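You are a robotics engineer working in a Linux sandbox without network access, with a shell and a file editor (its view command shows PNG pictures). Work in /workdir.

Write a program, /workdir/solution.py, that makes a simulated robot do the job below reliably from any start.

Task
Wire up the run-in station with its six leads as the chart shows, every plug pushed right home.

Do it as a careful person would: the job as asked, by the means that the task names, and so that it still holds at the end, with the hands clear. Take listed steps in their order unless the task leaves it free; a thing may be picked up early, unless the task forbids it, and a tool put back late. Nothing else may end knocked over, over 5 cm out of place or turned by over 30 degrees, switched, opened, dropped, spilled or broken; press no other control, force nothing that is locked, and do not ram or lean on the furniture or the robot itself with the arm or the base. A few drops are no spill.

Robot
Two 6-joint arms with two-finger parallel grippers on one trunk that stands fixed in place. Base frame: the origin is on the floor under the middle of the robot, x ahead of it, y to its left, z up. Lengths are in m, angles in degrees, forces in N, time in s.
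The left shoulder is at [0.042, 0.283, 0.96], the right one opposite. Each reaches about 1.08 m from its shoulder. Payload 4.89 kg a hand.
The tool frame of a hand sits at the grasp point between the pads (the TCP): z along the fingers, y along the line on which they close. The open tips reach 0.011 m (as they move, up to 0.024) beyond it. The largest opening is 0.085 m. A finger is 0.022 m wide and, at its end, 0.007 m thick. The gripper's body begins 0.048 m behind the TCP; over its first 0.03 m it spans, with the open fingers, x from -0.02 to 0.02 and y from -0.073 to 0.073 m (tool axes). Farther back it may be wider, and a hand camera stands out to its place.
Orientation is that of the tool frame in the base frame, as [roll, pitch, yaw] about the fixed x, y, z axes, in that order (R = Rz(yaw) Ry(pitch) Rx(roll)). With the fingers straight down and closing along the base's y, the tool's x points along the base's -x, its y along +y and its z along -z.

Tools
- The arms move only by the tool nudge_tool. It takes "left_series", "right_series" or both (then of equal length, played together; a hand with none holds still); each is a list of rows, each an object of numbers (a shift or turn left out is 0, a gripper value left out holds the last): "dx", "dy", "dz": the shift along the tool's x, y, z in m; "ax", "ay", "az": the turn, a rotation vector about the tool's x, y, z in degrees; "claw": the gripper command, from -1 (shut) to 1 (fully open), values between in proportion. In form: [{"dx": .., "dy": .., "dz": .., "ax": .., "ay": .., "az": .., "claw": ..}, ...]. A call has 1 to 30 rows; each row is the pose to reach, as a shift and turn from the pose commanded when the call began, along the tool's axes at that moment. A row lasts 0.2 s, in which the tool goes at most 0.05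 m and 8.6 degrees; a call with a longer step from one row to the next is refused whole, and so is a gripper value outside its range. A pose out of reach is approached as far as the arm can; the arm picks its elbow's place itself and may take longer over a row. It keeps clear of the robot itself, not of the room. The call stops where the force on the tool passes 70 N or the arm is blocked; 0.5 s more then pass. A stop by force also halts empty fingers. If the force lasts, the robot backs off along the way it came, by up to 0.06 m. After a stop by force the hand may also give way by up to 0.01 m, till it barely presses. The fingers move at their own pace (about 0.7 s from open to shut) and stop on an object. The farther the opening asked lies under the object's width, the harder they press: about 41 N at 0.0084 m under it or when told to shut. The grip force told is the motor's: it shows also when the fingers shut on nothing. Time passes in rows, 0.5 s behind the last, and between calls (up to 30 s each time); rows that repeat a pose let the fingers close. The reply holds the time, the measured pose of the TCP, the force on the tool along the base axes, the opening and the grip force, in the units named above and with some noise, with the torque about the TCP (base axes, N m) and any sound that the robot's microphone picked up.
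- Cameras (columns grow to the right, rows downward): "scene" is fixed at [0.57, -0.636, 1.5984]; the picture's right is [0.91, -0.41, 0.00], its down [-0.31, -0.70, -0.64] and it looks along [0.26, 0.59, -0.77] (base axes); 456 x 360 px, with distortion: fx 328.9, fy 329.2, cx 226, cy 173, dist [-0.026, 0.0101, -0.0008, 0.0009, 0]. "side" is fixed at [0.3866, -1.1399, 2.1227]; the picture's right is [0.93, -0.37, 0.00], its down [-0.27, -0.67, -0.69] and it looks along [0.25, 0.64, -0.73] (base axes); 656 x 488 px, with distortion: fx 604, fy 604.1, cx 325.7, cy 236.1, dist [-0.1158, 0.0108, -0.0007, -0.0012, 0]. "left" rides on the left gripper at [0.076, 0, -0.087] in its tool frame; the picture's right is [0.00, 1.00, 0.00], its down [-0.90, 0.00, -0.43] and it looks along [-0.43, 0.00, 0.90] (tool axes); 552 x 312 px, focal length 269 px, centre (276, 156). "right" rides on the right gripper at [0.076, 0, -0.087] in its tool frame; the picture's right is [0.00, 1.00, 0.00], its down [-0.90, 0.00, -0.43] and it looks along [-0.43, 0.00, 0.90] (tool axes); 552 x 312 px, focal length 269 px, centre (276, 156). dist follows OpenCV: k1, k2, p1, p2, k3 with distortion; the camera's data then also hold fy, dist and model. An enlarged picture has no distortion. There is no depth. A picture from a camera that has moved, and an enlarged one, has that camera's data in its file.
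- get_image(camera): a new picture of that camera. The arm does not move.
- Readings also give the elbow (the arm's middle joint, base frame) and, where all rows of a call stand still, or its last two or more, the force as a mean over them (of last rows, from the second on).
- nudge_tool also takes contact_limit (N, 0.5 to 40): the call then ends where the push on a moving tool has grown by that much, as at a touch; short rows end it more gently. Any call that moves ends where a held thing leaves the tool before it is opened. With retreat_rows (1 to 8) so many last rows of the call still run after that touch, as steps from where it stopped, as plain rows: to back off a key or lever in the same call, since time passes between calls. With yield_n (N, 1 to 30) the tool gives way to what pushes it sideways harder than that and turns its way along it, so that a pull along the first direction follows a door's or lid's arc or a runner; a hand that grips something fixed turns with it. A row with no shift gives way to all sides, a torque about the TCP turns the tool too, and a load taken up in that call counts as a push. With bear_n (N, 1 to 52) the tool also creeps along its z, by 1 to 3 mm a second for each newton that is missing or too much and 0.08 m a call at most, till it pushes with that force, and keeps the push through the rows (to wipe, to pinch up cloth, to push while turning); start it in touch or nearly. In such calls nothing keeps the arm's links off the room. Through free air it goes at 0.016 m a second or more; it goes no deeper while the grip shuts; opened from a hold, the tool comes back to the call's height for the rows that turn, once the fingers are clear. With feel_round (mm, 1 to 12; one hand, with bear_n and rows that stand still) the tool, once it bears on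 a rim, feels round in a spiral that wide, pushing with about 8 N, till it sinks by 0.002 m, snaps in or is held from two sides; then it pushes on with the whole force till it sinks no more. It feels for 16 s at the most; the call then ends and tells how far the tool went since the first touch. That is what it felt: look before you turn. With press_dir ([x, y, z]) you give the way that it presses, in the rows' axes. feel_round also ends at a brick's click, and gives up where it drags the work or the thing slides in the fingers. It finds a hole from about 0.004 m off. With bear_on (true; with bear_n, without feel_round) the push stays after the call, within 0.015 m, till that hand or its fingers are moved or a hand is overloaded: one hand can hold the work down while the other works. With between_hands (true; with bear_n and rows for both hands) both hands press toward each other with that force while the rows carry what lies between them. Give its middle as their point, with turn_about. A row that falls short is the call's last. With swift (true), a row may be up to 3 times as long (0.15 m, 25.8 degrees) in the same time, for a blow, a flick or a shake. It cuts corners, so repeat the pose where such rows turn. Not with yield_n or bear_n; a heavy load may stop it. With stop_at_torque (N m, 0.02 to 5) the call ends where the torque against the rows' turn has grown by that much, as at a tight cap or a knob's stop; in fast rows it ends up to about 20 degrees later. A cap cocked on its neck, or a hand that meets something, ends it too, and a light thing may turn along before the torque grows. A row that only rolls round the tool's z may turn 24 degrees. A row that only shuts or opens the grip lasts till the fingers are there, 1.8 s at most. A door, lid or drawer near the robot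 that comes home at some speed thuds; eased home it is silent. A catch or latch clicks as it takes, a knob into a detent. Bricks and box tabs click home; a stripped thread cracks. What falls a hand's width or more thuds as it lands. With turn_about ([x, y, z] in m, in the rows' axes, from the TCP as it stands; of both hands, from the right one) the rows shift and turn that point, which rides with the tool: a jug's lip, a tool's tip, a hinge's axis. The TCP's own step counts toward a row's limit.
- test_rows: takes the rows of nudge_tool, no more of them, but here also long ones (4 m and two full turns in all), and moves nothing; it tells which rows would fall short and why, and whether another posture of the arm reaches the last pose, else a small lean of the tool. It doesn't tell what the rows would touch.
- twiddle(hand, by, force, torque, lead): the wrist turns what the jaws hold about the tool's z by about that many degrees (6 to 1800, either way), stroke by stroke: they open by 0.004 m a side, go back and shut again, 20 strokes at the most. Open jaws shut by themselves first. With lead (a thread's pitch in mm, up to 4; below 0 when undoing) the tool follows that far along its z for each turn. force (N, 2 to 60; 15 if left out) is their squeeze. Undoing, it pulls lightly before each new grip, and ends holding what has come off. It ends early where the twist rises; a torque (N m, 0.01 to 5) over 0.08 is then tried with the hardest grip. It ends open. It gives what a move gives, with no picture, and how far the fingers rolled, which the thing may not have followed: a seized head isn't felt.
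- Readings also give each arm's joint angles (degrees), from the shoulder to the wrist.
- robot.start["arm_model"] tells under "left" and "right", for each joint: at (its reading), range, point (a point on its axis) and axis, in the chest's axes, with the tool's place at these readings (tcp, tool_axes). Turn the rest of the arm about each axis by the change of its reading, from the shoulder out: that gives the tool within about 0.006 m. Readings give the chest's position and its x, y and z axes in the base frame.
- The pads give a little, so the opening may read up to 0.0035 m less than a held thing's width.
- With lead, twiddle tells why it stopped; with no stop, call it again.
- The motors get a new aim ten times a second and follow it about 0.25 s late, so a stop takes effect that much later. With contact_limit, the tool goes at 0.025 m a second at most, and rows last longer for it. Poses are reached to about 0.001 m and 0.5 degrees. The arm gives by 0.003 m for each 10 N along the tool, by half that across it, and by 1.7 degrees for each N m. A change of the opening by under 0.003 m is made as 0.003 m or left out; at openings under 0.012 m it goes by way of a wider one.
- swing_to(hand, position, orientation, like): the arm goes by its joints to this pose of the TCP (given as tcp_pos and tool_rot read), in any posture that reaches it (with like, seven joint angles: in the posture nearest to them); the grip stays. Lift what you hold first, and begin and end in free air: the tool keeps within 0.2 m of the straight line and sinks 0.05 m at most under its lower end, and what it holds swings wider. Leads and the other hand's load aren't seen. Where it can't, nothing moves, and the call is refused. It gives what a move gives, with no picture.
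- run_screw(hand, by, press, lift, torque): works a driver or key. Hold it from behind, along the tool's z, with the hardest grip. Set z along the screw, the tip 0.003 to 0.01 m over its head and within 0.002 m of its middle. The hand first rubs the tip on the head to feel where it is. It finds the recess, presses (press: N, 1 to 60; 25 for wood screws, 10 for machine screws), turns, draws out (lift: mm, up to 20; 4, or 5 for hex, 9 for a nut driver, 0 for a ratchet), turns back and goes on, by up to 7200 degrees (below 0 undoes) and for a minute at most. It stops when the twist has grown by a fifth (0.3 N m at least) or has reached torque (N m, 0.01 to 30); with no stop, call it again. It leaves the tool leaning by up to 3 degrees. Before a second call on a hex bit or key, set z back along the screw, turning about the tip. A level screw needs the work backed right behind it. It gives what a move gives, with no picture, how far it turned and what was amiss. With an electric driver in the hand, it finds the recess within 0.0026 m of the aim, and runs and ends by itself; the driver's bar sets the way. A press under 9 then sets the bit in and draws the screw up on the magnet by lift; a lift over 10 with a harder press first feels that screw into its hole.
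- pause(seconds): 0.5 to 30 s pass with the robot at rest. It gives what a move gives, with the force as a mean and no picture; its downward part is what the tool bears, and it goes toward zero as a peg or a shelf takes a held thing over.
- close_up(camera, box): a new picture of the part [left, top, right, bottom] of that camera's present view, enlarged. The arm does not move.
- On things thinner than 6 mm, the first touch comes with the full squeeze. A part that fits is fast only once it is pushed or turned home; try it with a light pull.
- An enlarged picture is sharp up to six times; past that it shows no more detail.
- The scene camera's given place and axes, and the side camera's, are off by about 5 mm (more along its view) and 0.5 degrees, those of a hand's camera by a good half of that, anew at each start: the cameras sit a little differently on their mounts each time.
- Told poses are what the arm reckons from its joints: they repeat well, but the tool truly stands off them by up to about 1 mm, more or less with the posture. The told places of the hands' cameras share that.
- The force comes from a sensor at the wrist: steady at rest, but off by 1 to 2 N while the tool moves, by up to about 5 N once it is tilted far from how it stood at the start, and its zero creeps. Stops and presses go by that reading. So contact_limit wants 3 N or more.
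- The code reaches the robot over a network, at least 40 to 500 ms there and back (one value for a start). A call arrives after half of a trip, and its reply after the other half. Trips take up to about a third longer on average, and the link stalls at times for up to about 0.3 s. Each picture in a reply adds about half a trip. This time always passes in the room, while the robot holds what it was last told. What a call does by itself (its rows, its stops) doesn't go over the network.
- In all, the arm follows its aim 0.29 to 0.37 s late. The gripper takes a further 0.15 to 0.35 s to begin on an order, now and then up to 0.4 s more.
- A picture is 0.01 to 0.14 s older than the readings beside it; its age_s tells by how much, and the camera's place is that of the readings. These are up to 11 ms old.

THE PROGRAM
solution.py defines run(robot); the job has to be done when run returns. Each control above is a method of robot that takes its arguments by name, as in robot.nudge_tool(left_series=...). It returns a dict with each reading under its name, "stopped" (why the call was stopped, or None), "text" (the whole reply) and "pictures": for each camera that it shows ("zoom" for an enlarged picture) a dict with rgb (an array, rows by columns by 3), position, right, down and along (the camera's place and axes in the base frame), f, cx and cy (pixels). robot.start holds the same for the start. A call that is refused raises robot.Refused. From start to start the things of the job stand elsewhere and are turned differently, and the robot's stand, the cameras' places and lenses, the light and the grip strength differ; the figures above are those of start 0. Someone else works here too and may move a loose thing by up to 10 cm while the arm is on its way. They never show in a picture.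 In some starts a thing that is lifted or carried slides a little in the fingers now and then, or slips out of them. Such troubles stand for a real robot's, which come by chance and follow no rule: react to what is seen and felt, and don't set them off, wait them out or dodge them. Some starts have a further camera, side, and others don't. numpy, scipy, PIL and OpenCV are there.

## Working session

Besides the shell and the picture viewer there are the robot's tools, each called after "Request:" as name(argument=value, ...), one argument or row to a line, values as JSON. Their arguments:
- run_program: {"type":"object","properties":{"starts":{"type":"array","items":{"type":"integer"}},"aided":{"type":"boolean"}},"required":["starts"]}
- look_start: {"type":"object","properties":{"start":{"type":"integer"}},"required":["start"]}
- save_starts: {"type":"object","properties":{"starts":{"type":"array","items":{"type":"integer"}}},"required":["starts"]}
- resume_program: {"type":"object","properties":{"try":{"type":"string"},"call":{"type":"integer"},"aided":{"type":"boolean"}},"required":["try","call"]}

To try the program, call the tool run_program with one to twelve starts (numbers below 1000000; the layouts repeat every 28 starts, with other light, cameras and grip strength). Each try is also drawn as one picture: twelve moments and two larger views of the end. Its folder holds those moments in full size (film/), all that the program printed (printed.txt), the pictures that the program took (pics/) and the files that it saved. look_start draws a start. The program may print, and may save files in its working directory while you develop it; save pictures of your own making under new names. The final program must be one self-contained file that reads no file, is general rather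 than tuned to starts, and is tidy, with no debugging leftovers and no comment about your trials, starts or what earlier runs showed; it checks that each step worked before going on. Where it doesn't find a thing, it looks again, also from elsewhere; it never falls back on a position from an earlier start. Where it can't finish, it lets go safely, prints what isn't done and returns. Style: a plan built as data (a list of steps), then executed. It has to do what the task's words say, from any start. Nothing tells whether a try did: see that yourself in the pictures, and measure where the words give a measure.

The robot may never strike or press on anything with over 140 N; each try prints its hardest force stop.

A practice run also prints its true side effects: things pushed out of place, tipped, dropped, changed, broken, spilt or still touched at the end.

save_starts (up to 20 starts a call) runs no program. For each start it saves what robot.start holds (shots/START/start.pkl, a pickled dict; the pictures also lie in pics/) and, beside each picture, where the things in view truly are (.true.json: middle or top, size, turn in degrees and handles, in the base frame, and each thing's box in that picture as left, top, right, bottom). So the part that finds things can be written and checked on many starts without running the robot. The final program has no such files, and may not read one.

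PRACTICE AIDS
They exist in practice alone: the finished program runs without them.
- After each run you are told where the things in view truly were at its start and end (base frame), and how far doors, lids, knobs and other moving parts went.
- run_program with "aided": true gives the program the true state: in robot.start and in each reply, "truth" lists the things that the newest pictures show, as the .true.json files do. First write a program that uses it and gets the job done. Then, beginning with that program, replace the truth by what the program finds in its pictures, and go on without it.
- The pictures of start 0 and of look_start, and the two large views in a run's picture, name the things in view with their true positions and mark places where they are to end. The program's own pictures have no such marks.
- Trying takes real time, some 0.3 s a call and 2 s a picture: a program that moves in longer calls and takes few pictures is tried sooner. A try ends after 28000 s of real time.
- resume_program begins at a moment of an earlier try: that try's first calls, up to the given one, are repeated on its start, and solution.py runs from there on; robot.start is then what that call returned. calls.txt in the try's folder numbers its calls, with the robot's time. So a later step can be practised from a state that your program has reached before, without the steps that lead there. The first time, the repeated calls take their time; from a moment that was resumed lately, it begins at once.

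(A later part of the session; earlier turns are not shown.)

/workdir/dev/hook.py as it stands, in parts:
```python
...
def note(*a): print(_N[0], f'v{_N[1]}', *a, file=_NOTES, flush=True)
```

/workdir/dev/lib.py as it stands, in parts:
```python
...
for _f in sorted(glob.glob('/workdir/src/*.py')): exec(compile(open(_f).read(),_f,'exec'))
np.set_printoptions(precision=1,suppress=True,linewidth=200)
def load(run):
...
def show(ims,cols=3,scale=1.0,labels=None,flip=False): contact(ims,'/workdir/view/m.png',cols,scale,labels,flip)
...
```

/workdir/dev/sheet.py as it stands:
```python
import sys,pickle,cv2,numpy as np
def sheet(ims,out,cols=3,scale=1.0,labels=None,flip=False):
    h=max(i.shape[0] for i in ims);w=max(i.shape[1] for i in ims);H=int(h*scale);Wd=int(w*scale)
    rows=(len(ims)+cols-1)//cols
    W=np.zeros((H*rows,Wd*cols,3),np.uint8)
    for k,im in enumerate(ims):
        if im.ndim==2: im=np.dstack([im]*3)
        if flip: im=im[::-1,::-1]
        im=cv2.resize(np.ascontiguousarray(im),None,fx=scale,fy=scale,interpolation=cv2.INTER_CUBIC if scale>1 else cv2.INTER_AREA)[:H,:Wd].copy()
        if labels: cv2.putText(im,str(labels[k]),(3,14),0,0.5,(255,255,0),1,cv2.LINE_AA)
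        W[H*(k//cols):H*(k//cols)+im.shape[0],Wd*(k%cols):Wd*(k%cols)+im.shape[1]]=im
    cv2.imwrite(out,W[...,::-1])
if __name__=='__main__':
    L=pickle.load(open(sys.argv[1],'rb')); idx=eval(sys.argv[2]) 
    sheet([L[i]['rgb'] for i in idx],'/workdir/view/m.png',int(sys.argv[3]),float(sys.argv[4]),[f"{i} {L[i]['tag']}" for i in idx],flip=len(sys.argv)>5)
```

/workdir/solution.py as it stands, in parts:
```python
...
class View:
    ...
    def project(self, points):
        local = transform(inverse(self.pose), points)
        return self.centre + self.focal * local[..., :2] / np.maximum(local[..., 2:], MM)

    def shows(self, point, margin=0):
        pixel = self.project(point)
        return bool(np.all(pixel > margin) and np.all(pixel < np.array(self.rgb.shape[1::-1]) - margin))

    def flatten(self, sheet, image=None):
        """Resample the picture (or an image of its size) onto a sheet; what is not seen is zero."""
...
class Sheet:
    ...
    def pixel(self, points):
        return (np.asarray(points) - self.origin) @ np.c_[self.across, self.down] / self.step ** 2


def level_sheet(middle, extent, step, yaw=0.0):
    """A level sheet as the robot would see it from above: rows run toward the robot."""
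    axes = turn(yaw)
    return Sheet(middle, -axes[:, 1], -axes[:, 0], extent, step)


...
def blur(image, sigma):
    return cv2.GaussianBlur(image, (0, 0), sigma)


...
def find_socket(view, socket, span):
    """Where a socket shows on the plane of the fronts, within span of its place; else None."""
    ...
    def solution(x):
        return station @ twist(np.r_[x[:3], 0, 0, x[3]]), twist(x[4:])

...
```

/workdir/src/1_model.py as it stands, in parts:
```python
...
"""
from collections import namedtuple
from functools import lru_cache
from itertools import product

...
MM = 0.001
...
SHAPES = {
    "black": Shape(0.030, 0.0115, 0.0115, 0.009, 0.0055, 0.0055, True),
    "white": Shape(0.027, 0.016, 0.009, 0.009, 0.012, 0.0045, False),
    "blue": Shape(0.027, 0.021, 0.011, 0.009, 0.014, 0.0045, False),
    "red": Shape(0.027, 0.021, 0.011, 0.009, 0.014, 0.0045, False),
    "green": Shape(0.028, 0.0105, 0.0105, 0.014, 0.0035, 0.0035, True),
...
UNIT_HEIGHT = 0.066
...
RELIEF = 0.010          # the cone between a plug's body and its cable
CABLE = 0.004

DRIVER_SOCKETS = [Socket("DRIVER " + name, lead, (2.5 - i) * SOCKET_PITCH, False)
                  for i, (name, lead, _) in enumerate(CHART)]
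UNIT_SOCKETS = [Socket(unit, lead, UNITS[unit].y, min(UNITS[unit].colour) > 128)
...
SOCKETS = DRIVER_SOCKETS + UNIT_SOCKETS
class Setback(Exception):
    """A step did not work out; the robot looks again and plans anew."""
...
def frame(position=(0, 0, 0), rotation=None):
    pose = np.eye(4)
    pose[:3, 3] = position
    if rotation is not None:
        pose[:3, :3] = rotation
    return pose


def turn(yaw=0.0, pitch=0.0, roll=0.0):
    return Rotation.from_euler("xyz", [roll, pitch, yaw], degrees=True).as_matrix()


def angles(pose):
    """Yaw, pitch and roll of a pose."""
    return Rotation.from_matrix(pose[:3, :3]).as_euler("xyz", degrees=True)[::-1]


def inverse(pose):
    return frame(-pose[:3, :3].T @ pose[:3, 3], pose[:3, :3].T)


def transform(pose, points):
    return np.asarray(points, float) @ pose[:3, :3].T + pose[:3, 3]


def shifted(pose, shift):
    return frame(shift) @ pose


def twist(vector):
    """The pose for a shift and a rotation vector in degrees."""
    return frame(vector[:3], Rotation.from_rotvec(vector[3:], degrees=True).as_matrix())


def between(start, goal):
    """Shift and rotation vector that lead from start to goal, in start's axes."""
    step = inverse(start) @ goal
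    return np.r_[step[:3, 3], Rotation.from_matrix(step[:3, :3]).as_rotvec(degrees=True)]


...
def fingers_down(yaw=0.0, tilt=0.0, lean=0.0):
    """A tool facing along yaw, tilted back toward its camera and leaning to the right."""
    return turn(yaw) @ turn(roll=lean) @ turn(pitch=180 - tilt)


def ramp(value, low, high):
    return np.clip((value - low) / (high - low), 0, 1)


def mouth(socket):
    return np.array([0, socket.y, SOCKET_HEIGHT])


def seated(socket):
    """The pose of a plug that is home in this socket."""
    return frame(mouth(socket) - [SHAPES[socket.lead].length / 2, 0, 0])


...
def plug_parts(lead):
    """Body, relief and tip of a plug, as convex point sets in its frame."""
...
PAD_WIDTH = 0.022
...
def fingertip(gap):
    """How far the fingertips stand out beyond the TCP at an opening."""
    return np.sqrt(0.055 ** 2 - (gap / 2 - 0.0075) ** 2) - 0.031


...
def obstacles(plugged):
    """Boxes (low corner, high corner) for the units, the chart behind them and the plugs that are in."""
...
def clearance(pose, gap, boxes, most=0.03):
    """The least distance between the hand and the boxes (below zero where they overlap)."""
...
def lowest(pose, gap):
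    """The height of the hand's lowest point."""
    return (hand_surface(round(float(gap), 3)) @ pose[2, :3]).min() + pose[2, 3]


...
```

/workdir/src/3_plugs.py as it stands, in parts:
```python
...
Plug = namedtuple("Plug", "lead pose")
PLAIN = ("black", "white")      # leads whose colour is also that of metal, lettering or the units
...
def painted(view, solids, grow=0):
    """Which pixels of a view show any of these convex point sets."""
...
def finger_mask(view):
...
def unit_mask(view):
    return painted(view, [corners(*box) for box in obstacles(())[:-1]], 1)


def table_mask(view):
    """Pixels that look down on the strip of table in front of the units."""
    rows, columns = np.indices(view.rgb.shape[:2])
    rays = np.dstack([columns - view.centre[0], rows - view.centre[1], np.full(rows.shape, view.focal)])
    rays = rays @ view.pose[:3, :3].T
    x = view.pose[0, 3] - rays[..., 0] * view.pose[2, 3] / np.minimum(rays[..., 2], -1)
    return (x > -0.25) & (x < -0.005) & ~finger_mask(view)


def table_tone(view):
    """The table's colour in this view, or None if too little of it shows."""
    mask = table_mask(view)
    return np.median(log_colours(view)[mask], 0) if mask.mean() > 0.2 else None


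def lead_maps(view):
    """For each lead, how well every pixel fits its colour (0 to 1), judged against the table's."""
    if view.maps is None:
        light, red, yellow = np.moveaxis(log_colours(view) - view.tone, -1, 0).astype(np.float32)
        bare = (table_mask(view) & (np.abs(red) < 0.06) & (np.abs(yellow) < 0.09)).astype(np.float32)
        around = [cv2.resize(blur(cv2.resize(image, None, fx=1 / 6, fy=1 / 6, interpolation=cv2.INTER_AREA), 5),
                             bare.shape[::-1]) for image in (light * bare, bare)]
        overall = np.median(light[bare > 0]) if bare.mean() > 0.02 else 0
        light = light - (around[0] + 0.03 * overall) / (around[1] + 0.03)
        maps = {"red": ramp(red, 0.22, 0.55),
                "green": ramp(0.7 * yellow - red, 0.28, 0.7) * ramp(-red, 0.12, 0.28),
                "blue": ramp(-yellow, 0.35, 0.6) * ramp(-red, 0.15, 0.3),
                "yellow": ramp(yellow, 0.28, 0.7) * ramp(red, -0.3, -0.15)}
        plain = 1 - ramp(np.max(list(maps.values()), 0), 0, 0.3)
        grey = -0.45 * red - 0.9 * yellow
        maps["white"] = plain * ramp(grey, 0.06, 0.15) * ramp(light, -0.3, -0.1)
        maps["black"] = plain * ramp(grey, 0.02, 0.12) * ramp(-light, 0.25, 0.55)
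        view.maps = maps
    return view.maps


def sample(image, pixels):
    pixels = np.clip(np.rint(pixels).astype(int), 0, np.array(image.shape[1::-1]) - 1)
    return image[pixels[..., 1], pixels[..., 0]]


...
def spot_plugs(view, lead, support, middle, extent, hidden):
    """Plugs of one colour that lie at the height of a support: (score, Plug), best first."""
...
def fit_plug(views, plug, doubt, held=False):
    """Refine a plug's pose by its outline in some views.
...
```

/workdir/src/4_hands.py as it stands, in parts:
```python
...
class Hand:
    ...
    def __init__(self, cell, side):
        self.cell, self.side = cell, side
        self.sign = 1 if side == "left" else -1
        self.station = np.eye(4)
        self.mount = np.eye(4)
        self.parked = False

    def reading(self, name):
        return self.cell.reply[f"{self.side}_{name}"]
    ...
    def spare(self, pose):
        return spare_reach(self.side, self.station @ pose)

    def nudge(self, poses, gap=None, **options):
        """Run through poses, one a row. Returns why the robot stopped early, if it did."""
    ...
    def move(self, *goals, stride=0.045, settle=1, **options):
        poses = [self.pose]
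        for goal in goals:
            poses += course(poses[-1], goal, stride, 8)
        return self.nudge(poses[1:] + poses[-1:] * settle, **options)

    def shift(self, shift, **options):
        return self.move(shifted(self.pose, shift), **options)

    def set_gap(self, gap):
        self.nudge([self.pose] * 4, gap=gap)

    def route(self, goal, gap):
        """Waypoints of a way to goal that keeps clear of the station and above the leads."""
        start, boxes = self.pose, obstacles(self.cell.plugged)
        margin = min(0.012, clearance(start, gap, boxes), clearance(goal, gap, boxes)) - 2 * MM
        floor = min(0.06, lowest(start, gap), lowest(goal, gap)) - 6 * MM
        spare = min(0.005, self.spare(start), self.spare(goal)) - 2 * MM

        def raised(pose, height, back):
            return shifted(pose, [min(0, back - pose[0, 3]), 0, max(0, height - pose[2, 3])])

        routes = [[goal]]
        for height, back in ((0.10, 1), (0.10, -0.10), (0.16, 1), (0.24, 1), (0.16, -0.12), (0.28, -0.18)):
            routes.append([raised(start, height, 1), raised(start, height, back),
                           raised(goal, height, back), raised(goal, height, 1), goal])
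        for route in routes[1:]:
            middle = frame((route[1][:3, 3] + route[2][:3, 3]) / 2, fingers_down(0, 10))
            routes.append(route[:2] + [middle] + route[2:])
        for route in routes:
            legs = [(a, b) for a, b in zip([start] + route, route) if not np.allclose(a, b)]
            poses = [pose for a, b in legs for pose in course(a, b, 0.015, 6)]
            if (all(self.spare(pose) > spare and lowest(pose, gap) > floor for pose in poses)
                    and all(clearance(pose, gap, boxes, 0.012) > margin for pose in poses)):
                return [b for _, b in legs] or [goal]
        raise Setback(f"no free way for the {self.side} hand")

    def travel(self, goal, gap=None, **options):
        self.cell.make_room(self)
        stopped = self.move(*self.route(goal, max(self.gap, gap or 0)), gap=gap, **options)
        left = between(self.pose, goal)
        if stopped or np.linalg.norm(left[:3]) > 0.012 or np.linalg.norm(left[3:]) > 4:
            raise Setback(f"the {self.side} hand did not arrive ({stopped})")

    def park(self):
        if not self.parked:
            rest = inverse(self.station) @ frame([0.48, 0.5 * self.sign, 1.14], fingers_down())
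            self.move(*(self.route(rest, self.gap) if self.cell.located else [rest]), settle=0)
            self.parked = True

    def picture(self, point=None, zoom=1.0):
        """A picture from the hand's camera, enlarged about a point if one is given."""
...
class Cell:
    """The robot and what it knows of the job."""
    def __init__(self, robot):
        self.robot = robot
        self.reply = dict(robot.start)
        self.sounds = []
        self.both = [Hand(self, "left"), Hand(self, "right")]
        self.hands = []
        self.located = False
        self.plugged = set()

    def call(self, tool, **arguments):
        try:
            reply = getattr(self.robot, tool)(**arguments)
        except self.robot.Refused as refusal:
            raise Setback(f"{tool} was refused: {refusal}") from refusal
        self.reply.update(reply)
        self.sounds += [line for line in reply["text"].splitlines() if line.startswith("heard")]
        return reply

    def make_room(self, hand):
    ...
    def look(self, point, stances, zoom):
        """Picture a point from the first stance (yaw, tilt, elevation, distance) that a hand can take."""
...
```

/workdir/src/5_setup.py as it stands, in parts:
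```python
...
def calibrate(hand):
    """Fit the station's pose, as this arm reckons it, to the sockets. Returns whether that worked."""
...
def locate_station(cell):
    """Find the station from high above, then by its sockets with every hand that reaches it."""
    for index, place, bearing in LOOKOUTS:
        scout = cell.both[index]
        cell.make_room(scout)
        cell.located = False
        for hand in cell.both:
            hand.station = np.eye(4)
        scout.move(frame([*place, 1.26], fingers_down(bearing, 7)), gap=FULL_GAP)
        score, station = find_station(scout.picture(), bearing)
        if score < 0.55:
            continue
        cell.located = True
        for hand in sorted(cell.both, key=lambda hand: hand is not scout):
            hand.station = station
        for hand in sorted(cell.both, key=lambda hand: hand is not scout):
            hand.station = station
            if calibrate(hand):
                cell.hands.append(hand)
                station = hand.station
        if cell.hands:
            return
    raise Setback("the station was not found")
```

```bash
cd /workdir && python - <<'E'
import re
p='src/4_hands.py'; s=open(p).read()
s=s.replace("""        self.parked = False

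    def reading""","""        self.tones = []
        self.parked = False
        self.holding = False

    def reading""")
s=s.replace("""self.gap
        return view
""","""self.gap
        if self.cell.located:
            tone = table_tone(view)
            self.tones += [] if tone is None else [tone]
            view.tone = np.median(self.tones, 0) if tone is None and self.tones else tone
        return view
""")
s=s.replace("floor = min(0.06, lowest","floor = min(0.09, lowest")
s=s.replace("((0.10, 1), (0.10, -0.10), (0.16, 1)","((0.12, 1), (0.12, -0.10), (0.16, 1)")
s=s.replace("""        self.plugged = set()

    def call""","""        self.plugged = set()
        self.doubtful = set()
        self.tries = Counter()

    def call""")
s=s.replace("""        self.sounds += [line for line in reply["text"].splitlines() if line.startswith("heard")]
        return reply
""","""        heard = " ".join(line for line in reply["text"].splitlines() if line.startswith("heard"))
        self.snaps += heard.count("snap")
        if "pop" in heard:
            self.doubtful |= self.plugged
        return reply
""")
s=s.replace("        self.sounds = []\n","        self.snaps = 0\n")
open(p,'w').write(s)
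p='src/1_model.py'; s=open(p).read()
s=s.replace("from collections import namedtuple","from collections import Counter, namedtuple")
s=s.replace("CABLE = 0.004\n","CABLE = 0.004\nSPAN = 0.43             # how far apart a lead's plugs may be while it stays slack\nTABLE_EDGE = -0.255\n")
open(p,'w').write(s)
p='src/5_setup.py'; s=open(p).read()
s=s.replace("""        for hand in sorted(cell.both, key=lambda hand: hand is not scout):
            hand.station = station
        for hand in sorted(cell.both, key=lambda hand: hand is not scout):
            hand.station = station
            if calibrate(hand):
                cell.hands.append(hand)
                station = hand.station
""","""        for hand in (scout, cell.both[1 - index]):
            hand.station = station
            if calibrate(hand):
                cell.hands.append(hand)
                station = hand.station
""")
open(p,'w').write(s)
p='src/3_plugs.py'; s=open(p).read()
s=s.replace('''def table_mask(view):
    """Pixels that look down on the strip of table in front of the units."""
    rows, columns = np.indices(view.rgb.shape[:2])
    rays = np.dstack([columns - view.centre[0], rows - view.centre[1], np.full(rows.shape, view.focal)])
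    rays = rays @ view.pose[:3, :3].T
    x = view.pose[0, 3] - rays[..., 0] * view.pose[2, 3] / np.minimum(rays[..., 2], -1)
    return (x > -0.25) & (x < -0.005) & ~finger_mask(view)
''','''def table_depth(view):
    """For every pixel, the x at which its ray comes down to the table's height."""
    rows, columns = np.indices(view.rgb.shape[:2])
    rays = np.dstack([columns - view.centre[0], rows - view.centre[1], np.full(rows.shape, view.focal)])
    rays = rays @ view.pose[:3, :3].T
    return view.pose[0, 3] - rays[..., 0] * view.pose[2, 3] / np.minimum(rays[..., 2], -1)


def table_mask(view):
    """Pixels that look down on the strip of table in front of the units."""
    depth = table_depth(view)
    return (depth > TABLE_EDGE + 0.005) & (depth < -0.005) & ~finger_mask(view)
''')
s=s.replace('''        maps["black"] = plain * ramp(grey, 0.02, 0.12) * ramp(-light, 0.25, 0.55)
''','''        maps["black"] = plain * ramp(grey, 0.02, 0.12) * ramp(-light, 0.25, 0.55) * (table_depth(view) > TABLE_EDGE)
''')
open(p,'w').write(s)
E
cat > src/6_leads.py <<'E'


# ----------------------------------------------------------- looking for plugs

# Stances of the camera: yaw, tilt, elevation, distance.
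OVERHEAD = [(0, -8, 82, 0.43), (0, 0, 75, 0.42), (0, 10, 65, 0.42), (0, 20, 55, 0.42)]
NEARBY = [(yaw, tilt, elevation, distance)
          for yaw, tilt, elevation in ((55, 0, 68), (40, 10, 62), (20, 15, 58), (0, 15, 55),
                                       (-20, 15, 58), (-40, 10, 62), (-55, 0, 68))
          for distance in (0.24, 0.29)]
# Sweeps for loose plugs, tried in turn: the height they lie at, stances, x and the y of each picture.
SWEEPS = [(0.0, OVERHEAD, -0.12, (0.34, 0.0, -0.34)),
          (UNIT_HEIGHT, OVERHEAD, 0.05, (0.0, -0.3, 0.3)),
          (0.0, OVERHEAD[2:], -0.12, (0.55, 0.17, -0.17, -0.55))]
LIKELY = 0.45           # the least score that counts as a plug


def support_of(plug):
    return UNIT_HEIGHT if plug.pose[2, 3] > UNIT_HEIGHT - 0.005 else 0.0


def hidden_mask(view, plugged, support):
    """Pixels in which no loose plug at the height of a support can show."""
    inserted = [transform(seated(socket), part) for socket in plugged for part in plug_parts(socket.lead)]
    return finger_mask(view) | painted(view, inserted, 2) | (unit_mask(view) & (support == 0))


def vacant(cell, lead):
    """The sockets that a lead still has to be plugged into, from left to right."""
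    return sorted((s for s in SOCKETS if s.lead == lead and s not in cell.plugged), key=lambda s: -s.y)


def survey(cell):
    """Look for all loose plugs. Returns those of each lead, from left to right."""
    found = {lead: [] for lead in SHAPES}
    for support, stances, x, places in SWEEPS:
        wanted = [lead for lead in SHAPES if len(found[lead]) < len(vacant(cell, lead))]
        if not wanted:
            break
        sightings = []
        for y in sorted(places, reverse=cell.both[1].parked):
            view = cell.look([x, y, support], stances, 1.4)
            if view is None:
                continue
            hidden = hidden_mask(view, cell.plugged, support)
            for lead in wanted:
                for score, plug in spot_plugs(view, lead, support, [x, y], (0.54, 0.30), hidden):
                    if score > LIKELY and (support == 0 or plug.pose[0, 3] > -0.01):
                        sightings.append((score - 0.5 * abs(plug.pose[1, 3] - y), plug))
        for _, plug in sorted(sightings, key=lambda sighting: -sighting[0]):
            known = found[plug.lead]
            if len(known) < len(vacant(cell, plug.lead)) and all(apart(plug.pose, k.pose) > 0.03 for k in known):
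                known.append(plug)
    return {lead: sorted(plugs, key=lambda plug: -plug.pose[1, 3]) for lead, plugs in found.items()}


def examine(cell, plug):
    """Look at a plug from two sides. Returns it as it lies now, and the views."""
    support, views = support_of(plug), []
    for stances in sorted((NEARBY, NEARBY[::-1]), reverse=cell.both[1].parked):
        view = cell.look(plug.pose[:3, 3], stances, 2)
        if view is None:
            break
        views.append(view)
        found = spot_plugs(view, plug.lead, support, plug.pose[:3, 3], (0.12, 0.12),
                           hidden_mask(view, cell.plugged, support))
        if not found or found[0][0] < LIKELY - 0.1:
            break
        plug = found[0][1]
    else:
        if views[0].shows(plug.pose[:3, 3], 40):
            return fit_plug(views, plug, (0.004, 0.004, 0.003, 0.1, 5, 10))[0], views
        return examine(cell, plug)
    raise Setback(f"the {plug.lead} plug is no longer where it was")


def crowding(views, plug, pose, half_length, widths, heights):
    """How many square mm of a strip on either side of a pose's x axis other leads run through."""
    along, across = np.arange(-half_length, half_length, 1.5 * MM), np.arange(*widths, 1.5 * MM)
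    grid = np.stack(np.meshgrid(along, np.r_[across, -across], 0, indexing="ij"), -1).reshape(-1, 1, 3)
    points = transform(pose, grid) * [1, 1, 0] + np.outer(np.add(heights, support_of(plug)), [0, 0, 1])
    leads = [lead for lead in SHAPES if lead != plug.lead and not (support_of(plug) and lead in PLAIN)]
    shown = np.ones((len(leads),) + points.shape[:2])
    for view in views:
        pixels = view.project(points)
        metal = painted(view, [transform(plug.pose, plug_parts(plug.lead)[2])], 3)
        blind = sample(metal | (unit_mask(view) & (support_of(plug) == 0)), pixels)
        shown = np.minimum(shown, [sample(lead_maps(view)[lead], pixels) * ~blind for lead in leads])
    return 2.25 * np.sum(shown.max((0, 2)) > 0.5)


def trace_cable(view, plug, hidden):
    """Follow a plug's cable over the table. Returns a pose every 5 mm, with x toward the plug."""
    sheet = level_sheet([-0.12, plug.pose[1, 3], CABLE / 2], (0.7, 0.36), MM)
    image = blur(view.flatten(sheet, np.where(hidden, 0, lead_maps(view)[plug.lead]).astype(np.float32)), 1.2)
    place = transform(plug.pose, [-SHAPES[plug.lead].length / 2 - RELIEF, 0, 0]) * [1, 1, 0] + [0, 0, CABLE / 2]
    heading, bends, poses = angles(plug.pose)[0], np.arange(-40, 41, 4), []
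    while len(poses) < 70:
        rays = np.array([-turn(heading + bend)[:, 0] for bend in bends])
        ahead = place + rays[:, None] * np.arange(3, 24)[:, None] * MM
        scores = sample(image, sheet.pixel(ahead)).mean(1) - 0.002 * np.abs(bends)
        if scores.max() < 0.15:
            break
        heading += bends[scores.argmax()]
        place = place + 5 * MM * rays[scores.argmax()]
        poses.append(frame(place, turn(heading)))
    return poses


def free_places(view, plug, hidden, anchor):
    """Places on the table to lay a plug down at, near it and clear of the other leads; the best first.

    anchor is the place of the lead's other end.
    """
    sheet = level_sheet([-0.13, plug.pose[1, 3], CABLE], (0.5, 0.34), 2 * MM)
    others = np.max([image for lead, image in lead_maps(view).items() if lead != plug.lead], 0)
    taken = view.flatten(sheet, np.where(hidden, 0, others).astype(np.float32)) > 0.45
    room = cv2.distanceTransform(np.uint8(~taken), cv2.DIST_L2, 3) * 2
    side = SHAPES[plug.lead].width / 2 + 0.010
    outline = np.array(list(product(np.linspace(-0.028, 0.024, 14), np.linspace(-side, side, 9), [0])))
    middles = np.array(list(product(np.arange(-0.21, -0.075, 0.005),
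                                    np.clip(plug.pose[1, 3], -0.45, 0.45) + np.arange(-0.16, 0.161, 0.01),
                                    [SHAPES[plug.lead].height / 2])))
    way = np.linalg.norm(middles[:, :2] - plug.pose[:2, 3], axis=1)
    taut = np.maximum(np.linalg.norm(middles[:, :2] - anchor[:2], axis=1) - anchor[2], 0)
    heading, places = angles(plug.pose)[0], []
    for swing in (0, 25, 50):
        rotation = turn(np.sign(heading) * max(0, min(abs(heading), 100) - swing))
        free = sample(room, sheet.pixel(middles[:, None] + outline @ rotation.T))
        costs = (60 * (free < 2).mean(1) + 2 * np.maximum(0, 10 - free.min(1)) + 0.15 * swing
                 + 100 * np.maximum(way, 0.06 - way) + 1000 * taut + 150 * np.maximum(0, -0.18 - middles[:, 0]))
        places += [(cost, frame(middle, rotation)) for cost, middle in zip(costs, middles)]
    return [pose for _, pose in sorted(places, key=lambda place: place[0])]


def standing_out(cell, socket):
    """How far the plug stands out of its seat in a socket; None if it is not there."""
    plug = Plug(socket.lead, seated(socket))
    view = cell.look(plug.pose[:3, 3], [(0, 0, 74, 0.22), (0, 10, 66, 0.24), (0, 20, 56, 0.26)], 3)
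    if view is None:
        raise Setback(f"{socket.name} cannot be seen")
    plug, misfit = fit_plug([view], plug, (0.006, 0.0007, 0.0002, 0.1, 0.5, 1))
    note('standing out', socket.name, (plug.pose[:3, 3] - seated(socket)[:3, 3]) * 1e3, round(misfit, 2))
    return seated(socket)[0, 3] - plug.pose[0, 3] if misfit < 0.45 else None
E
cat >> src/1_model.py <<'E'
E
python - <<'E'
p='/workdir/src/1_model.py'; s=open(p).read()
s=s.replace('''def twist(vector):''','''def apart(one, other):
    return np.linalg.norm(one[:3, 3] - other[:3, 3])


def levelled(pose):
    return frame(pose[:3, 3], turn(angles(pose)[0]))


def twist(vector):''')
open(p,'w').write(s)
E
cat > src/7_moves.py <<'E'


# ------------------------------------------------------ taking hold of a lead

# A way to take a lead: the hand, the tool's pose with the fingertips down on the support, the opening
# to come down with and the opening when it holds.
Grip = namedtuple("Grip", "hand pose gap width")

SETBACK = 0.007         # from a plug's front to the pads, when it is held for plugging in
PLAY = 0.0025           # between a plug and each pad, as the fingers come and go
CARRY_HEIGHT = 0.075
TUG = 9                 # the pull at which a lead counts as caught
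GIVE = 0.00017          # how far the arm gives, for each newton against the plug


def reaching(point, rotation, gap, support):
    """The tool pose whose axis runs through a point and whose fingertips are just down on a support."""
    pose = frame(point, rotation)
    return pose @ frame([0, 0, (support - lowest(pose, gap)) / rotation[2, 2]])


def raised(pose, height):
    return shifted(pose, [0, 0, height])


def able_hands(cell, poses):
    """The hands that reach all these poses, the one at work first."""
    return sorted((hand for hand in cell.hands if all(hand.spare(pose) > 0.008 for pose in poses)),
                  key=lambda hand: hand.parked)


def way_down_is_free(cell, pose, gap):
    boxes = obstacles(cell.plugged)
    return all(clearance(raised(pose, height), gap, boxes, 0.005) > 0.003 for height in (0.004, 0.025, 0.05, 0.08))


def plugging_pose(plug, tilt):
    shape = SHAPES[plug.lead]
    point = transform(levelled(plug.pose), [shape.length / 2 - SETBACK - PAD_WIDTH / 2, 0, 0])
    return reaching(point, fingers_down(angles(plug.pose)[0], tilt), shape.width + 2 * PLAY, support_of(plug))


def plugging_grip(cell, plug, socket):
    """A grip with which a plug can be taken where it lies and pushed into a socket; else None."""
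    width = SHAPES[plug.lead].width
    gap = width + 2 * PLAY
    for tilt in (10, 5, 15, 20, 25, 30):
        pose = plugging_pose(plug, tilt)
        home = seated(socket) @ inverse(levelled(plug.pose)) @ pose
        hands = able_hands(cell, [pose, raised(pose, 0.08), home, raised(home, 0.05), shifted(home, [-0.08, 0, 0.06])])
        if hands and way_down_is_free(cell, pose, gap) and clearance(home, gap, obstacles(cell.plugged), 0.005) > MM:
            return Grip(hands[0], pose, gap, width)
    return None


def lifting_grip(cell, pose, width, support):
    """A grip, as upright as may be, about a place on a lead that runs along the pose's x; else None."""
    gap = max(width + 2 * PLAY, 0.015)
    for tilt, about in ((0, 0), (0, 180), (10, 0), (10, 180), (20, 0), (20, 180)):
        tool = reaching(pose[:3, 3], fingers_down(angles(pose)[0] + about, tilt), gap, support)
        hands = able_hands(cell, [tool, raised(tool, 0.08)])
        if hands and way_down_is_free(cell, tool, gap):
            return Grip(hands[0], tool, gap, width)
    return None


def hover(grip, plug):
    """Bring the fingers over a plug and check on it once more. Returns the grip and the plug, corrected."""
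    hand = grip.hand
    hand.travel(raised(grip.pose, 0.08), gap=grip.gap, settle=0)
    hand.move(raised(grip.pose, 0.03), stride=0.02, settle=2)
    seen, misfit = fit_plug([hand.picture(plug.pose[:3, 3], 2)], plug, (0.002, 0.003, 0.0003, 0.1, 0.5, 4))
    note('hover', plug.lead, between(plug.pose, seen.pose) * [1e3, 1e3, 1e3, 1, 1, 1], round(misfit, 2))
    if misfit > 0.5 or apart(seen.pose, plug.pose) > 0.006:
        raise Setback(f"the {plug.lead} plug has moved")
    change = levelled(seen.pose) @ inverse(levelled(plug.pose))
    change[2, 3] = 0
    return grip._replace(pose=change @ grip.pose), seen


def touch_down(hand, pose, height):
    """Lower the hand from a height above a pose till it touches. Returns how far above the pose that is."""
    if not hand.move(raised(pose, height), stride=0.005, contact_limit=5):
        hand.move(raised(pose, -0.004), stride=0.002, contact_limit=4)
    return hand.pose[2, 3] - pose[2, 3]


def close_on(grip, height, highest):
    """Come down about a lead and shut the fingers. Returns how far above the support they touched."""
    hand = grip.hand
    touch = touch_down(hand, grip.pose, height)
    if touch > highest:
        raise Setback("something lies under the fingers")
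    hand.nudge([raised(hand.pose, 0.7 * MM)] * 2)
    hand.holding = True
    hand.set_gap(0)
    note('closed', round(touch * 1e3, 1), round((hand.gap - grip.width) * 1e3, 1))
    if not -0.0036 < hand.gap - grip.width < 0.003:
        raise Setback("the fingers did not shut on the lead alone")
    return touch


def carry(hand, *goals):
    """Move a held lead through some poses, gently enough to notice if it catches or slips out."""
    gap = hand.gap
    stopped = hand.move(*goals, stride=0.03, contact_limit=TUG)
    if hand.gap < 0.6 * gap:
        raise Setback("the lead slipped out of the fingers")
    if stopped:
        raise Setback("the lead caught on something")


def carry_to(hand, goal):
    """Lift a held lead over the others and bring it above a pose."""
    height = max(CARRY_HEIGHT, hand.pose[2, 3] - fingertip(hand.gap) + 0.02)
    carry(hand, raised(hand.pose, height - lowest(hand.pose, hand.gap)))
    carry(hand, *hand.route(raised(goal, height - lowest(goal, hand.gap)), 0.03))


def let_go(hand):
    """Open the fingers a little and draw them clear."""
    hand.set_gap(max(hand.gap + 2 * PLAY, 0.013))
    hand.holding = False
    hand.move(hand.pose @ frame([0, 0, -0.02]), shifted(hand.pose @ frame([0, 0, -0.03]), [0, 0, 0.05]), stride=0.015)


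def lay_down(hand):
    """Lower a held lead on to what lies below it and let go."""
    ground = raised(hand.pose, -lowest(hand.pose, hand.gap))
    touch_down(hand, ground, min(0.016, lowest(hand.pose, hand.gap)))
    hand.nudge([raised(hand.pose, MM)] * 2)
    let_go(hand)


def recover(hand):
    """After a setback: lay down what the hand holds, clear of the units, and lift the hand."""
    if hand.holding:
        height = lowest(hand.pose, hand.gap)
        if hand.gap > CABLE / 2 and height > 0.012 and not UNIT_HEIGHT - MM < height < UNIT_HEIGHT + 0.006:
            hand.shift([min(0, -0.09 - hand.pose[0, 3]), 0, 0], stride=0.01, contact_limit=2 * TUG)
            lay_down(hand)
        else:
            let_go(hand)
    elif lowest(hand.pose, hand.gap) < 0.08:
        hand.shift([0, 0, 0.09 - lowest(hand.pose, hand.gap)], stride=0.015)


# ------------------------------------------------------------ setting plugs free

def raking_pose(cell, plug):
    """Where shut fingers can come down behind a plug near the units, or on it: (hand, pose), else None."""
    shape = SHAPES[plug.lead]
    far = max(transform(plug.pose, np.vstack(plug_parts(plug.lead)))[:, 0])
    x = min(far + 0.002 + PAD_WIDTH / 2, -0.0025 - PAD_WIDTH / 2)
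    landing = 0 if x - PAD_WIDTH / 2 > far + MM else shape.height - 2 * MM
    boxes = obstacles(cell.plugged)
    for tilt, lean, back in product((0, 5, 10, 20), (0, -15, 15, -30, 30), (0, 2 * MM, 5 * MM)):
        pose = reaching([x - back, plug.pose[1, 3], landing], fingers_down(0, tilt, lean), 0, landing)
        way = [pose, pose @ frame([0, 0, -0.01]), shifted(pose, [-0.03, 0, 0]), shifted(pose, [-0.06, 0, 0])]
        hands = able_hands(cell, way + [shifted(pose, [-0.04, 0, 0.09])])
        if hands and all(clearance(p, 0, boxes, 0.005) > 0 for p in way):
            return hands[0], raised(pose, -landing)
    return None


def rake(cell, plug, hand, pose):
    """Draw a plug away from the units with the shut fingers. Returns where it should lie then."""
    shape = SHAPES[plug.lead]
    above = raised(pose, shape.height + 0.012)
    hand.travel(shifted(above, [-0.04, 0, 0.06]), gap=0, settle=0)
    if hand.move(shifted(above, [-0.02, 0, 0]), above, stride=0.015, contact_limit=8):
        raise Setback("something is in the fingers' way")
    on_top = touch_down(hand, pose, shape.height + 0.007) > 0.6 * shape.height
    stroke = 0.075 + plug.pose[0, 3]
    if on_top and shape.round:
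        stroke = min(stroke, 2 * (pose[0, 3] + PAD_WIDTH / 2 - plug.pose[0, 3]))
    note('rake', plug.lead, on_top, round(stroke * 1e3))
    if on_top:
        down = -hand.pose[2, :3]
        hand.shift([-stroke - 0.005, 0, 0], stride=0.005, bear_n=6, press_dir=down.tolist())
    else:
        hand.move(raised(hand.pose, 1.5 * MM), shifted(hand.pose, [-stroke - 0.004, 0, 1.5 * MM]),
                  stride=0.005, contact_limit=15)
    hand.move(raised(hand.pose, 0.02), shifted(hand.pose, [-0.02, 0, 0.08]), stride=0.02)
    return plug._replace(pose=shifted(plug.pose, [-stroke * (0.5 if on_top and shape.round else 1), 0, 0]))


def move_aside(cell, plug, socket, grip, places):
    """Carry a held lead so that its plug comes to lie at the first of some places that will do."""
    hand, start = grip.hand, levelled(plug.pose)
    goals = ((place, raised(place @ inverse(start) @ grip.pose, start[2, 3] - place[2, 3] - support_of(plug)))
             for place in places)
    goals = ((place, goal) for place, goal in goals if hand in able_hands(cell, [goal, raised(goal, 0.08)])
             and -0.23 < goal[0, 3] and way_down_is_free(cell, goal, grip.gap))
    goals = list(islice(goals, 150))
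    if not goals:
        raise Setback(f"there is no room for the {plug.lead} plug")
    handy = (pair for pair in goals if plugging_grip(cell, plug._replace(pose=pair[0]), socket))
    place, goal = next(handy, None) or min(goals, key=lambda pair: abs(pair[0][1, 3] - socket.y))
    note('move aside', plug.lead, plug.pose[:3, 3] * 1e3, place[:3, 3] * 1e3, angles(place)[0].round())
    carry_to(hand, goal)
    lay_down(hand)
    return plug._replace(pose=place)


def set_free(cell, plug, views, socket, anchor):
    """Bring a plug to a better place, in the most promising way. Returns where it should lie then."""
    shape, support = SHAPES[plug.lead], support_of(plug)
    overhead = cell.look([-0.12, np.clip(plug.pose[1, 3], -0.45, 0.45), 0], OVERHEAD, 1.4)
    if overhead is None:
        raise Setback(f"the {plug.lead} plug is out of sight")
    hidden = hidden_mask(overhead, cell.plugged, 0)
    ways = []
    for along in (-0.003, 0.003, -0.010, 0.010, -0.017, 0.017):
        pose = levelled(plug.pose) @ frame([along, 0, 0])
        grip = lifting_grip(cell, pose, shape.width, support)
        if grip:
            over = crowding(views, plug, pose, 0.013, (0, 0.35 * shape.width), [shape.height + CABLE / 2])
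            beside = crowding(views, plug, pose, 0.013, (shape.width / 2, grip.gap / 2 + 0.008), [0.002, 0.01, 0.02])
            ways.append((2 * over + 0.1 * beside + 700 * abs(along), "body", grip))
    for index, pose in list(enumerate(trace_cable(overhead, plug, hidden)))[2::3] if support == 0 else ():
        grip = lifting_grip(cell, pose, CABLE, 0)
        if grip:
            shown = [view for view in views if view.shows(pose[:3, 3], 40)] or [overhead]
            beside = crowding(shown, plug, pose, 0.014, (0, grip.gap / 2 + 0.008), [0.002, 0.01, 0.02])
            ways.append((25 + 1.2 * index + beside, "cable", grip))
    if support == 0 and plug.pose[0, 3] > -0.065:
        stroke = raking_pose(cell, plug)
        ways += [(45, "rake", stroke)] if stroke else []
    if not ways:
        raise Setback(f"the {plug.lead} plug cannot be got at")
    note('ways', [(round(c), k) for c, k, _ in sorted(ways, key=lambda w: w[0])[:5]])
    _, kind, way = min(ways, key=lambda way: way[0] + (8 if way[1] == "rake" else 20) * cell.tries[socket, way[1]])
    cell.tries[socket, kind] += 1
    if kind == "rake":
        return rake(cell, plug, *way)
    if kind == "body":
        grip, plug = hover(way, plug)
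        close_on(grip, shape.height + 0.008, plug.pose[2, 3] - support + 0.3 * shape.height)
    else:
        grip = way
        grip.hand.travel(raised(grip.pose, 0.08), gap=grip.gap, settle=0)
        close_on(grip, 0.012, 0.003)
    return move_aside(cell, plug, socket, grip, free_places(overhead, plug, hidden, anchor))


# ------------------------------------------------------------------ plugging in

def steady_force(hand):
    hand.nudge([hand.pose] * 2)
    return hand.force


def aim(hand, held, socket):
    """Bring a held plug in front of its socket by the hand's camera.

    Returns the plug's pose in the tool frame and the tool's pose at which it will be home.
    """
    shape = SHAPES[socket.lead]
    plug = Plug(socket.lead, hand.pose @ held)
    plug, misfit = fit_plug([hand.picture(plug.pose[:3, 3], 3)], plug, (0.002, 0.0006, 0.0006, 0.3, 3, 1), held=True)
    note('in hand', plug.lead, between(hand.pose @ held, plug.pose) * [1e3, 1e3, 1e3, 1, 1, 1], round(misfit, 2))
    if misfit > 0.5:
        raise Setback(f"the {plug.lead} plug lies badly in the fingers")
    held = inverse(hand.pose) @ plug.pose
    home = seated(socket) @ inverse(held)
    carry(hand, shifted(home, [-shape.tip - 0.03, 0, 0.015]), shifted(home, [-shape.tip - 0.02, 0, 0]))
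    seen = find_socket(hand.picture(mouth(socket), 3), socket, 0.004)
    note('socket', socket.name, None if seen is None else (seen - mouth(socket)) * 1e3)
    return held, home if seen is None else shifted(home, seen - mouth(socket))


def enter(hand, home, socket):
    """Lead the tip into the socket, feeling for it if it meets the rim. Returns the force in free air."""
    tip = SHAPES[socket.lead].tip
    hand.move(shifted(home, [-tip - 0.004, 0, 0]), stride=0.006, contact_limit=TUG)
    zero = steady_force(hand)
    hand.move(shifted(home, [0.002, 0, 0]), stride=0.0012, contact_limit=12)
    note('entered', round((hand.pose[0, 3] - home[0, 3] + tip) * 1e3, 1), hand.force - zero)
    if hand.pose[0, 3] - home[0, 3] + tip < 0.0025:
        hand.nudge([hand.pose] * 2, bear_n=12, feel_round=4, press_dir=hand.pose[0, :3].tolist())
        note('felt', (hand.pose[:3, 3] - home[:3, 3] + [tip, 0, 0]) * 1e3, hand.force - zero)
    return zero if hand.pose[0, 3] - home[0, 3] + tip > 0.0025 else None


def press_home(hand, zero, farthest):
    """Push straight on, ever harder, till the plug has snapped in and stops. Returns whether it did."""
    snaps = hand.cell.snaps
    for force in (22, 32, 42, 52):
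        push = zero[0] - hand.force[0]
        room = farthest - hand.pose[0, 3]
        if room > 0 and push < force - 3:
            hand.shift([room + GIVE * (force - push), 0, 0], stride=0.001, contact_limit=float(min(40, force - push)))
        note('pressed', force, round((farthest - hand.pose[0, 3]) * 1e3, 1), hand.force - zero, hand.cell.snaps - snaps)
        if hand.cell.snaps > snaps and force > 25:
            return True
    return hand.cell.snaps > snaps


def ease_off(hand, zero):
    """Take the load off a plug that is in its socket, before the fingers open."""
    for _ in range(2):
        load = steady_force(hand) - zero
        if np.linalg.norm(load) > 3:
            hand.nudge([shifted(hand.pose, GIVE * load)] * 2)


def insert(cell, hand, held, socket):
    """Carry a held plug to its socket, push it home and let go."""
    shape = SHAPES[socket.lead]
    carry_to(hand, shifted(seated(socket), [-shape.tip - 0.07, 0, 0]) @ inverse(held))
    for _ in range(3):
        snaps = cell.snaps
        held, home = aim(hand, held, socket)
        zero = enter(hand, home, socket)
        if zero is not None:
            break
        hand.move(shifted(hand.pose, [-0.025, 0, 0]), shifted(hand.pose, [-0.07, 0, 0.04]), stride=0.01)
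    else:
        raise Setback(f"the {socket.lead} plug did not find {socket.name}")
    snapped = press_home(hand, zero, home[0, 3] + 0.004) or cell.snaps > snaps
    ease_off(hand, zero)
    let_go(hand)
    cell.plugged.add(socket)
    if not snapped:
        cell.doubtful.add(socket)
    standing_out(cell, socket)
E
sed -i 's/^from itertools import product/from itertools import islice, product/' src/1_model.py
cat > src/8_plan.py <<'E'


# -------------------------------------------------------------------- the plan

# anchor: x and y of the lead's other end, and how far from it the plug may be carried.
Step = namedtuple("Step", "action socket plug anchor")
ROUNDS = 30
CLEAN = 12              # square mm of other leads that may show where the fingers go


def hemmed_in(cell, plug):
    """Whether a plug lies where the fingers cannot come down about it."""
    return support_of(plug) > 0 or not way_down_is_free(cell, plugging_pose(plug, 10), SHAPES[plug.lead].width + 0.009)


def draw_out(cell, socket, plug, anchor):
    """Get a plug away from the units."""
    for _ in range(6):
        plug, views = examine(cell, plug)
        if not hemmed_in(cell, plug):
            return
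        plug = set_free(cell, plug, views, socket, anchor)
    raise Setback(f"the {plug.lead} plug stays hemmed in")


def connect(cell, socket, plug, anchor):
    """Take a plug, after setting it free of the other leads if need be, and push it into its socket."""
    shape = SHAPES[plug.lead]
    for _ in range(5):
        plug, views = examine(cell, plug)
        grip = plugging_grip(cell, plug, socket)
        pads = levelled(plug.pose) @ frame([shape.length / 2 - SETBACK - PAD_WIDTH / 2, 0, 0])
        beside = crowding(views, plug, pads, 0.014, (shape.width / 2, shape.width / 2 + PLAY + 0.008), [0.002, 0.01, 0.02])
        over = crowding(views, plug, levelled(plug.pose), 0.024, (0, shape.width / 2), [shape.height + CABLE / 2, 0.02])
        note('examined', plug.lead, plug.pose[:3, 3] * 1e3, angles(plug.pose), grip is not None, beside, over)
        if grip and beside + over <= CLEAN * (1 + cell.tries[socket, "body"]):
            grip, plug = hover(grip, plug)
            touch = close_on(grip, shape.height + 0.006, 0.0025)
            lying = frame([*plug.pose[:2, 3], support_of(plug) + touch + shape.height / 2], levelled(plug.pose)[:3, :3])
            held = inverse(grip.hand.pose) @ lying
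            held = frame(held[:3, 3] * [1, 0, 1], turn(pitch=180 - np.degrees(np.arcsin(held[2, 0]))))
            return insert(cell, grip.hand, held, socket)
        plug = set_free(cell, plug, views, socket, anchor)
    raise Setback(f"the {plug.lead} plug stays entangled")


def make_plan(cell):
    """Look at the leads and list the steps that can be taken next, one for each lead at most."""
    jobs = []
    for lead, plugs in survey(cell).items():
        note('survey', lead, [np.r_[p.pose[:3, 3] * 1e3, angles(p.pose)[0]].round().astype(int).tolist() for p in plugs])
        sockets = vacant(cell, lead)
        ends = [[*mouth(socket)[:2], SPAN] for socket in cell.plugged if socket.lead == lead]
        if len(plugs) == 1 and len(sockets) == 2:
            sockets = [min(sockets, key=lambda socket: abs(socket.y - plugs[0].pose[1, 3]))]
        for plug, socket in zip(plugs, sockets):
            others = [[*other.pose[:2, 3], SPAN + 0.07] for other in plugs if other is not plug]
            jobs.append((socket, plug, np.array((ends + others + [[0, 0, 1]])[0])))
    steps = [Step(draw_out, *job) for job in sorted(jobs, key=lambda job: job[1].pose[0, 3])
             if hemmed_in(cell, job[1]) and cell.tries[job[0], draw_out] < 3]
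    if not steps:
        for job in sorted(jobs, key=lambda job: abs(job[1].pose[1, 3]) + 0.3 * cell.tries[job[0], connect]):
            if all(step.plug.lead != job[1].lead for step in steps):
                steps.append(Step(connect, *job))
    return steps


def execute(cell, steps):
    """Carry out steps till one fails or a plug is heard to come out."""
    for step in steps:
        cell.tries[step.socket, step.action] += 1
        note('STEP', step.action.__name__, step.socket.name, cell.reply['clock'])
        step.action(cell, step.socket, step.plug, step.anchor)
        if cell.doubtful:
            return


def run(robot):
    cell = Cell(robot)
    locate_station(cell)
    for _ in range(ROUNDS):
        try:
            for socket in list(cell.doubtful):
                if standing_out(cell, socket) is None:
                    cell.plugged.discard(socket)
                cell.doubtful.discard(socket)
            if len(cell.plugged) == len(SOCKETS):
                break
            execute(cell, make_plan(cell))
        except Setback as setback:
            note('SETBACK', setback)
            cell.tries['setbacks'] += 1
            for hand in cell.hands:
                recover(hand)
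            if cell.tries['setbacks'] > 5:
                break
    for hand in cell.both:
        hand.park()
    print(len(cell.plugged), 'plugged', cell.tries['setbacks'], 'setbacks')
E
cat > build.sh <<'E'
#!/bin/sh
cd /workdir && cat src/*.py dev/hook.py "$@" > solution.py && python -m py_compile solution.py && rm -rf __pycache__
E
chmod +x build.sh; ./build.sh; python -m pyflakes solution.py 2>&1 | head
```

```text
python3.13: No module named pyflakes
```

```bash
cd /workdir && python - <<'E'
p='src/8_plan.py'; s=open(p).read()
s=s.replace("turn(pitch=180 - np.degrees(np.arcsin(held[2, 0])))","turn(pitch=np.degrees(np.arcsin(held[2, 0])) - 180)")
open(p,'w').write(s)
p='src/6_leads.py'; s=open(p).read()
s=s.replace("""    for stances in sorted((NEARBY, NEARBY[::-1]), reverse=cell.both[1].parked):
        view = cell.look(plug.pose[:3, 3], stances, 2)
""","""    for side in (1, -1):
        view = cell.look(plug.pose[:3, 3], [(side * yaw, *rest) for yaw, *rest in NEARBY], 2)
""")
open(p,'w').write(s)
p='dev/lib.py'; s=open(p).read()
s=s.replace("np.set_printoptions","def note(*a): print(*a)\nnp.set_printoptions",1)
open(p,'w').write(s)
E
./build.sh
```

```text
(no output)
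```

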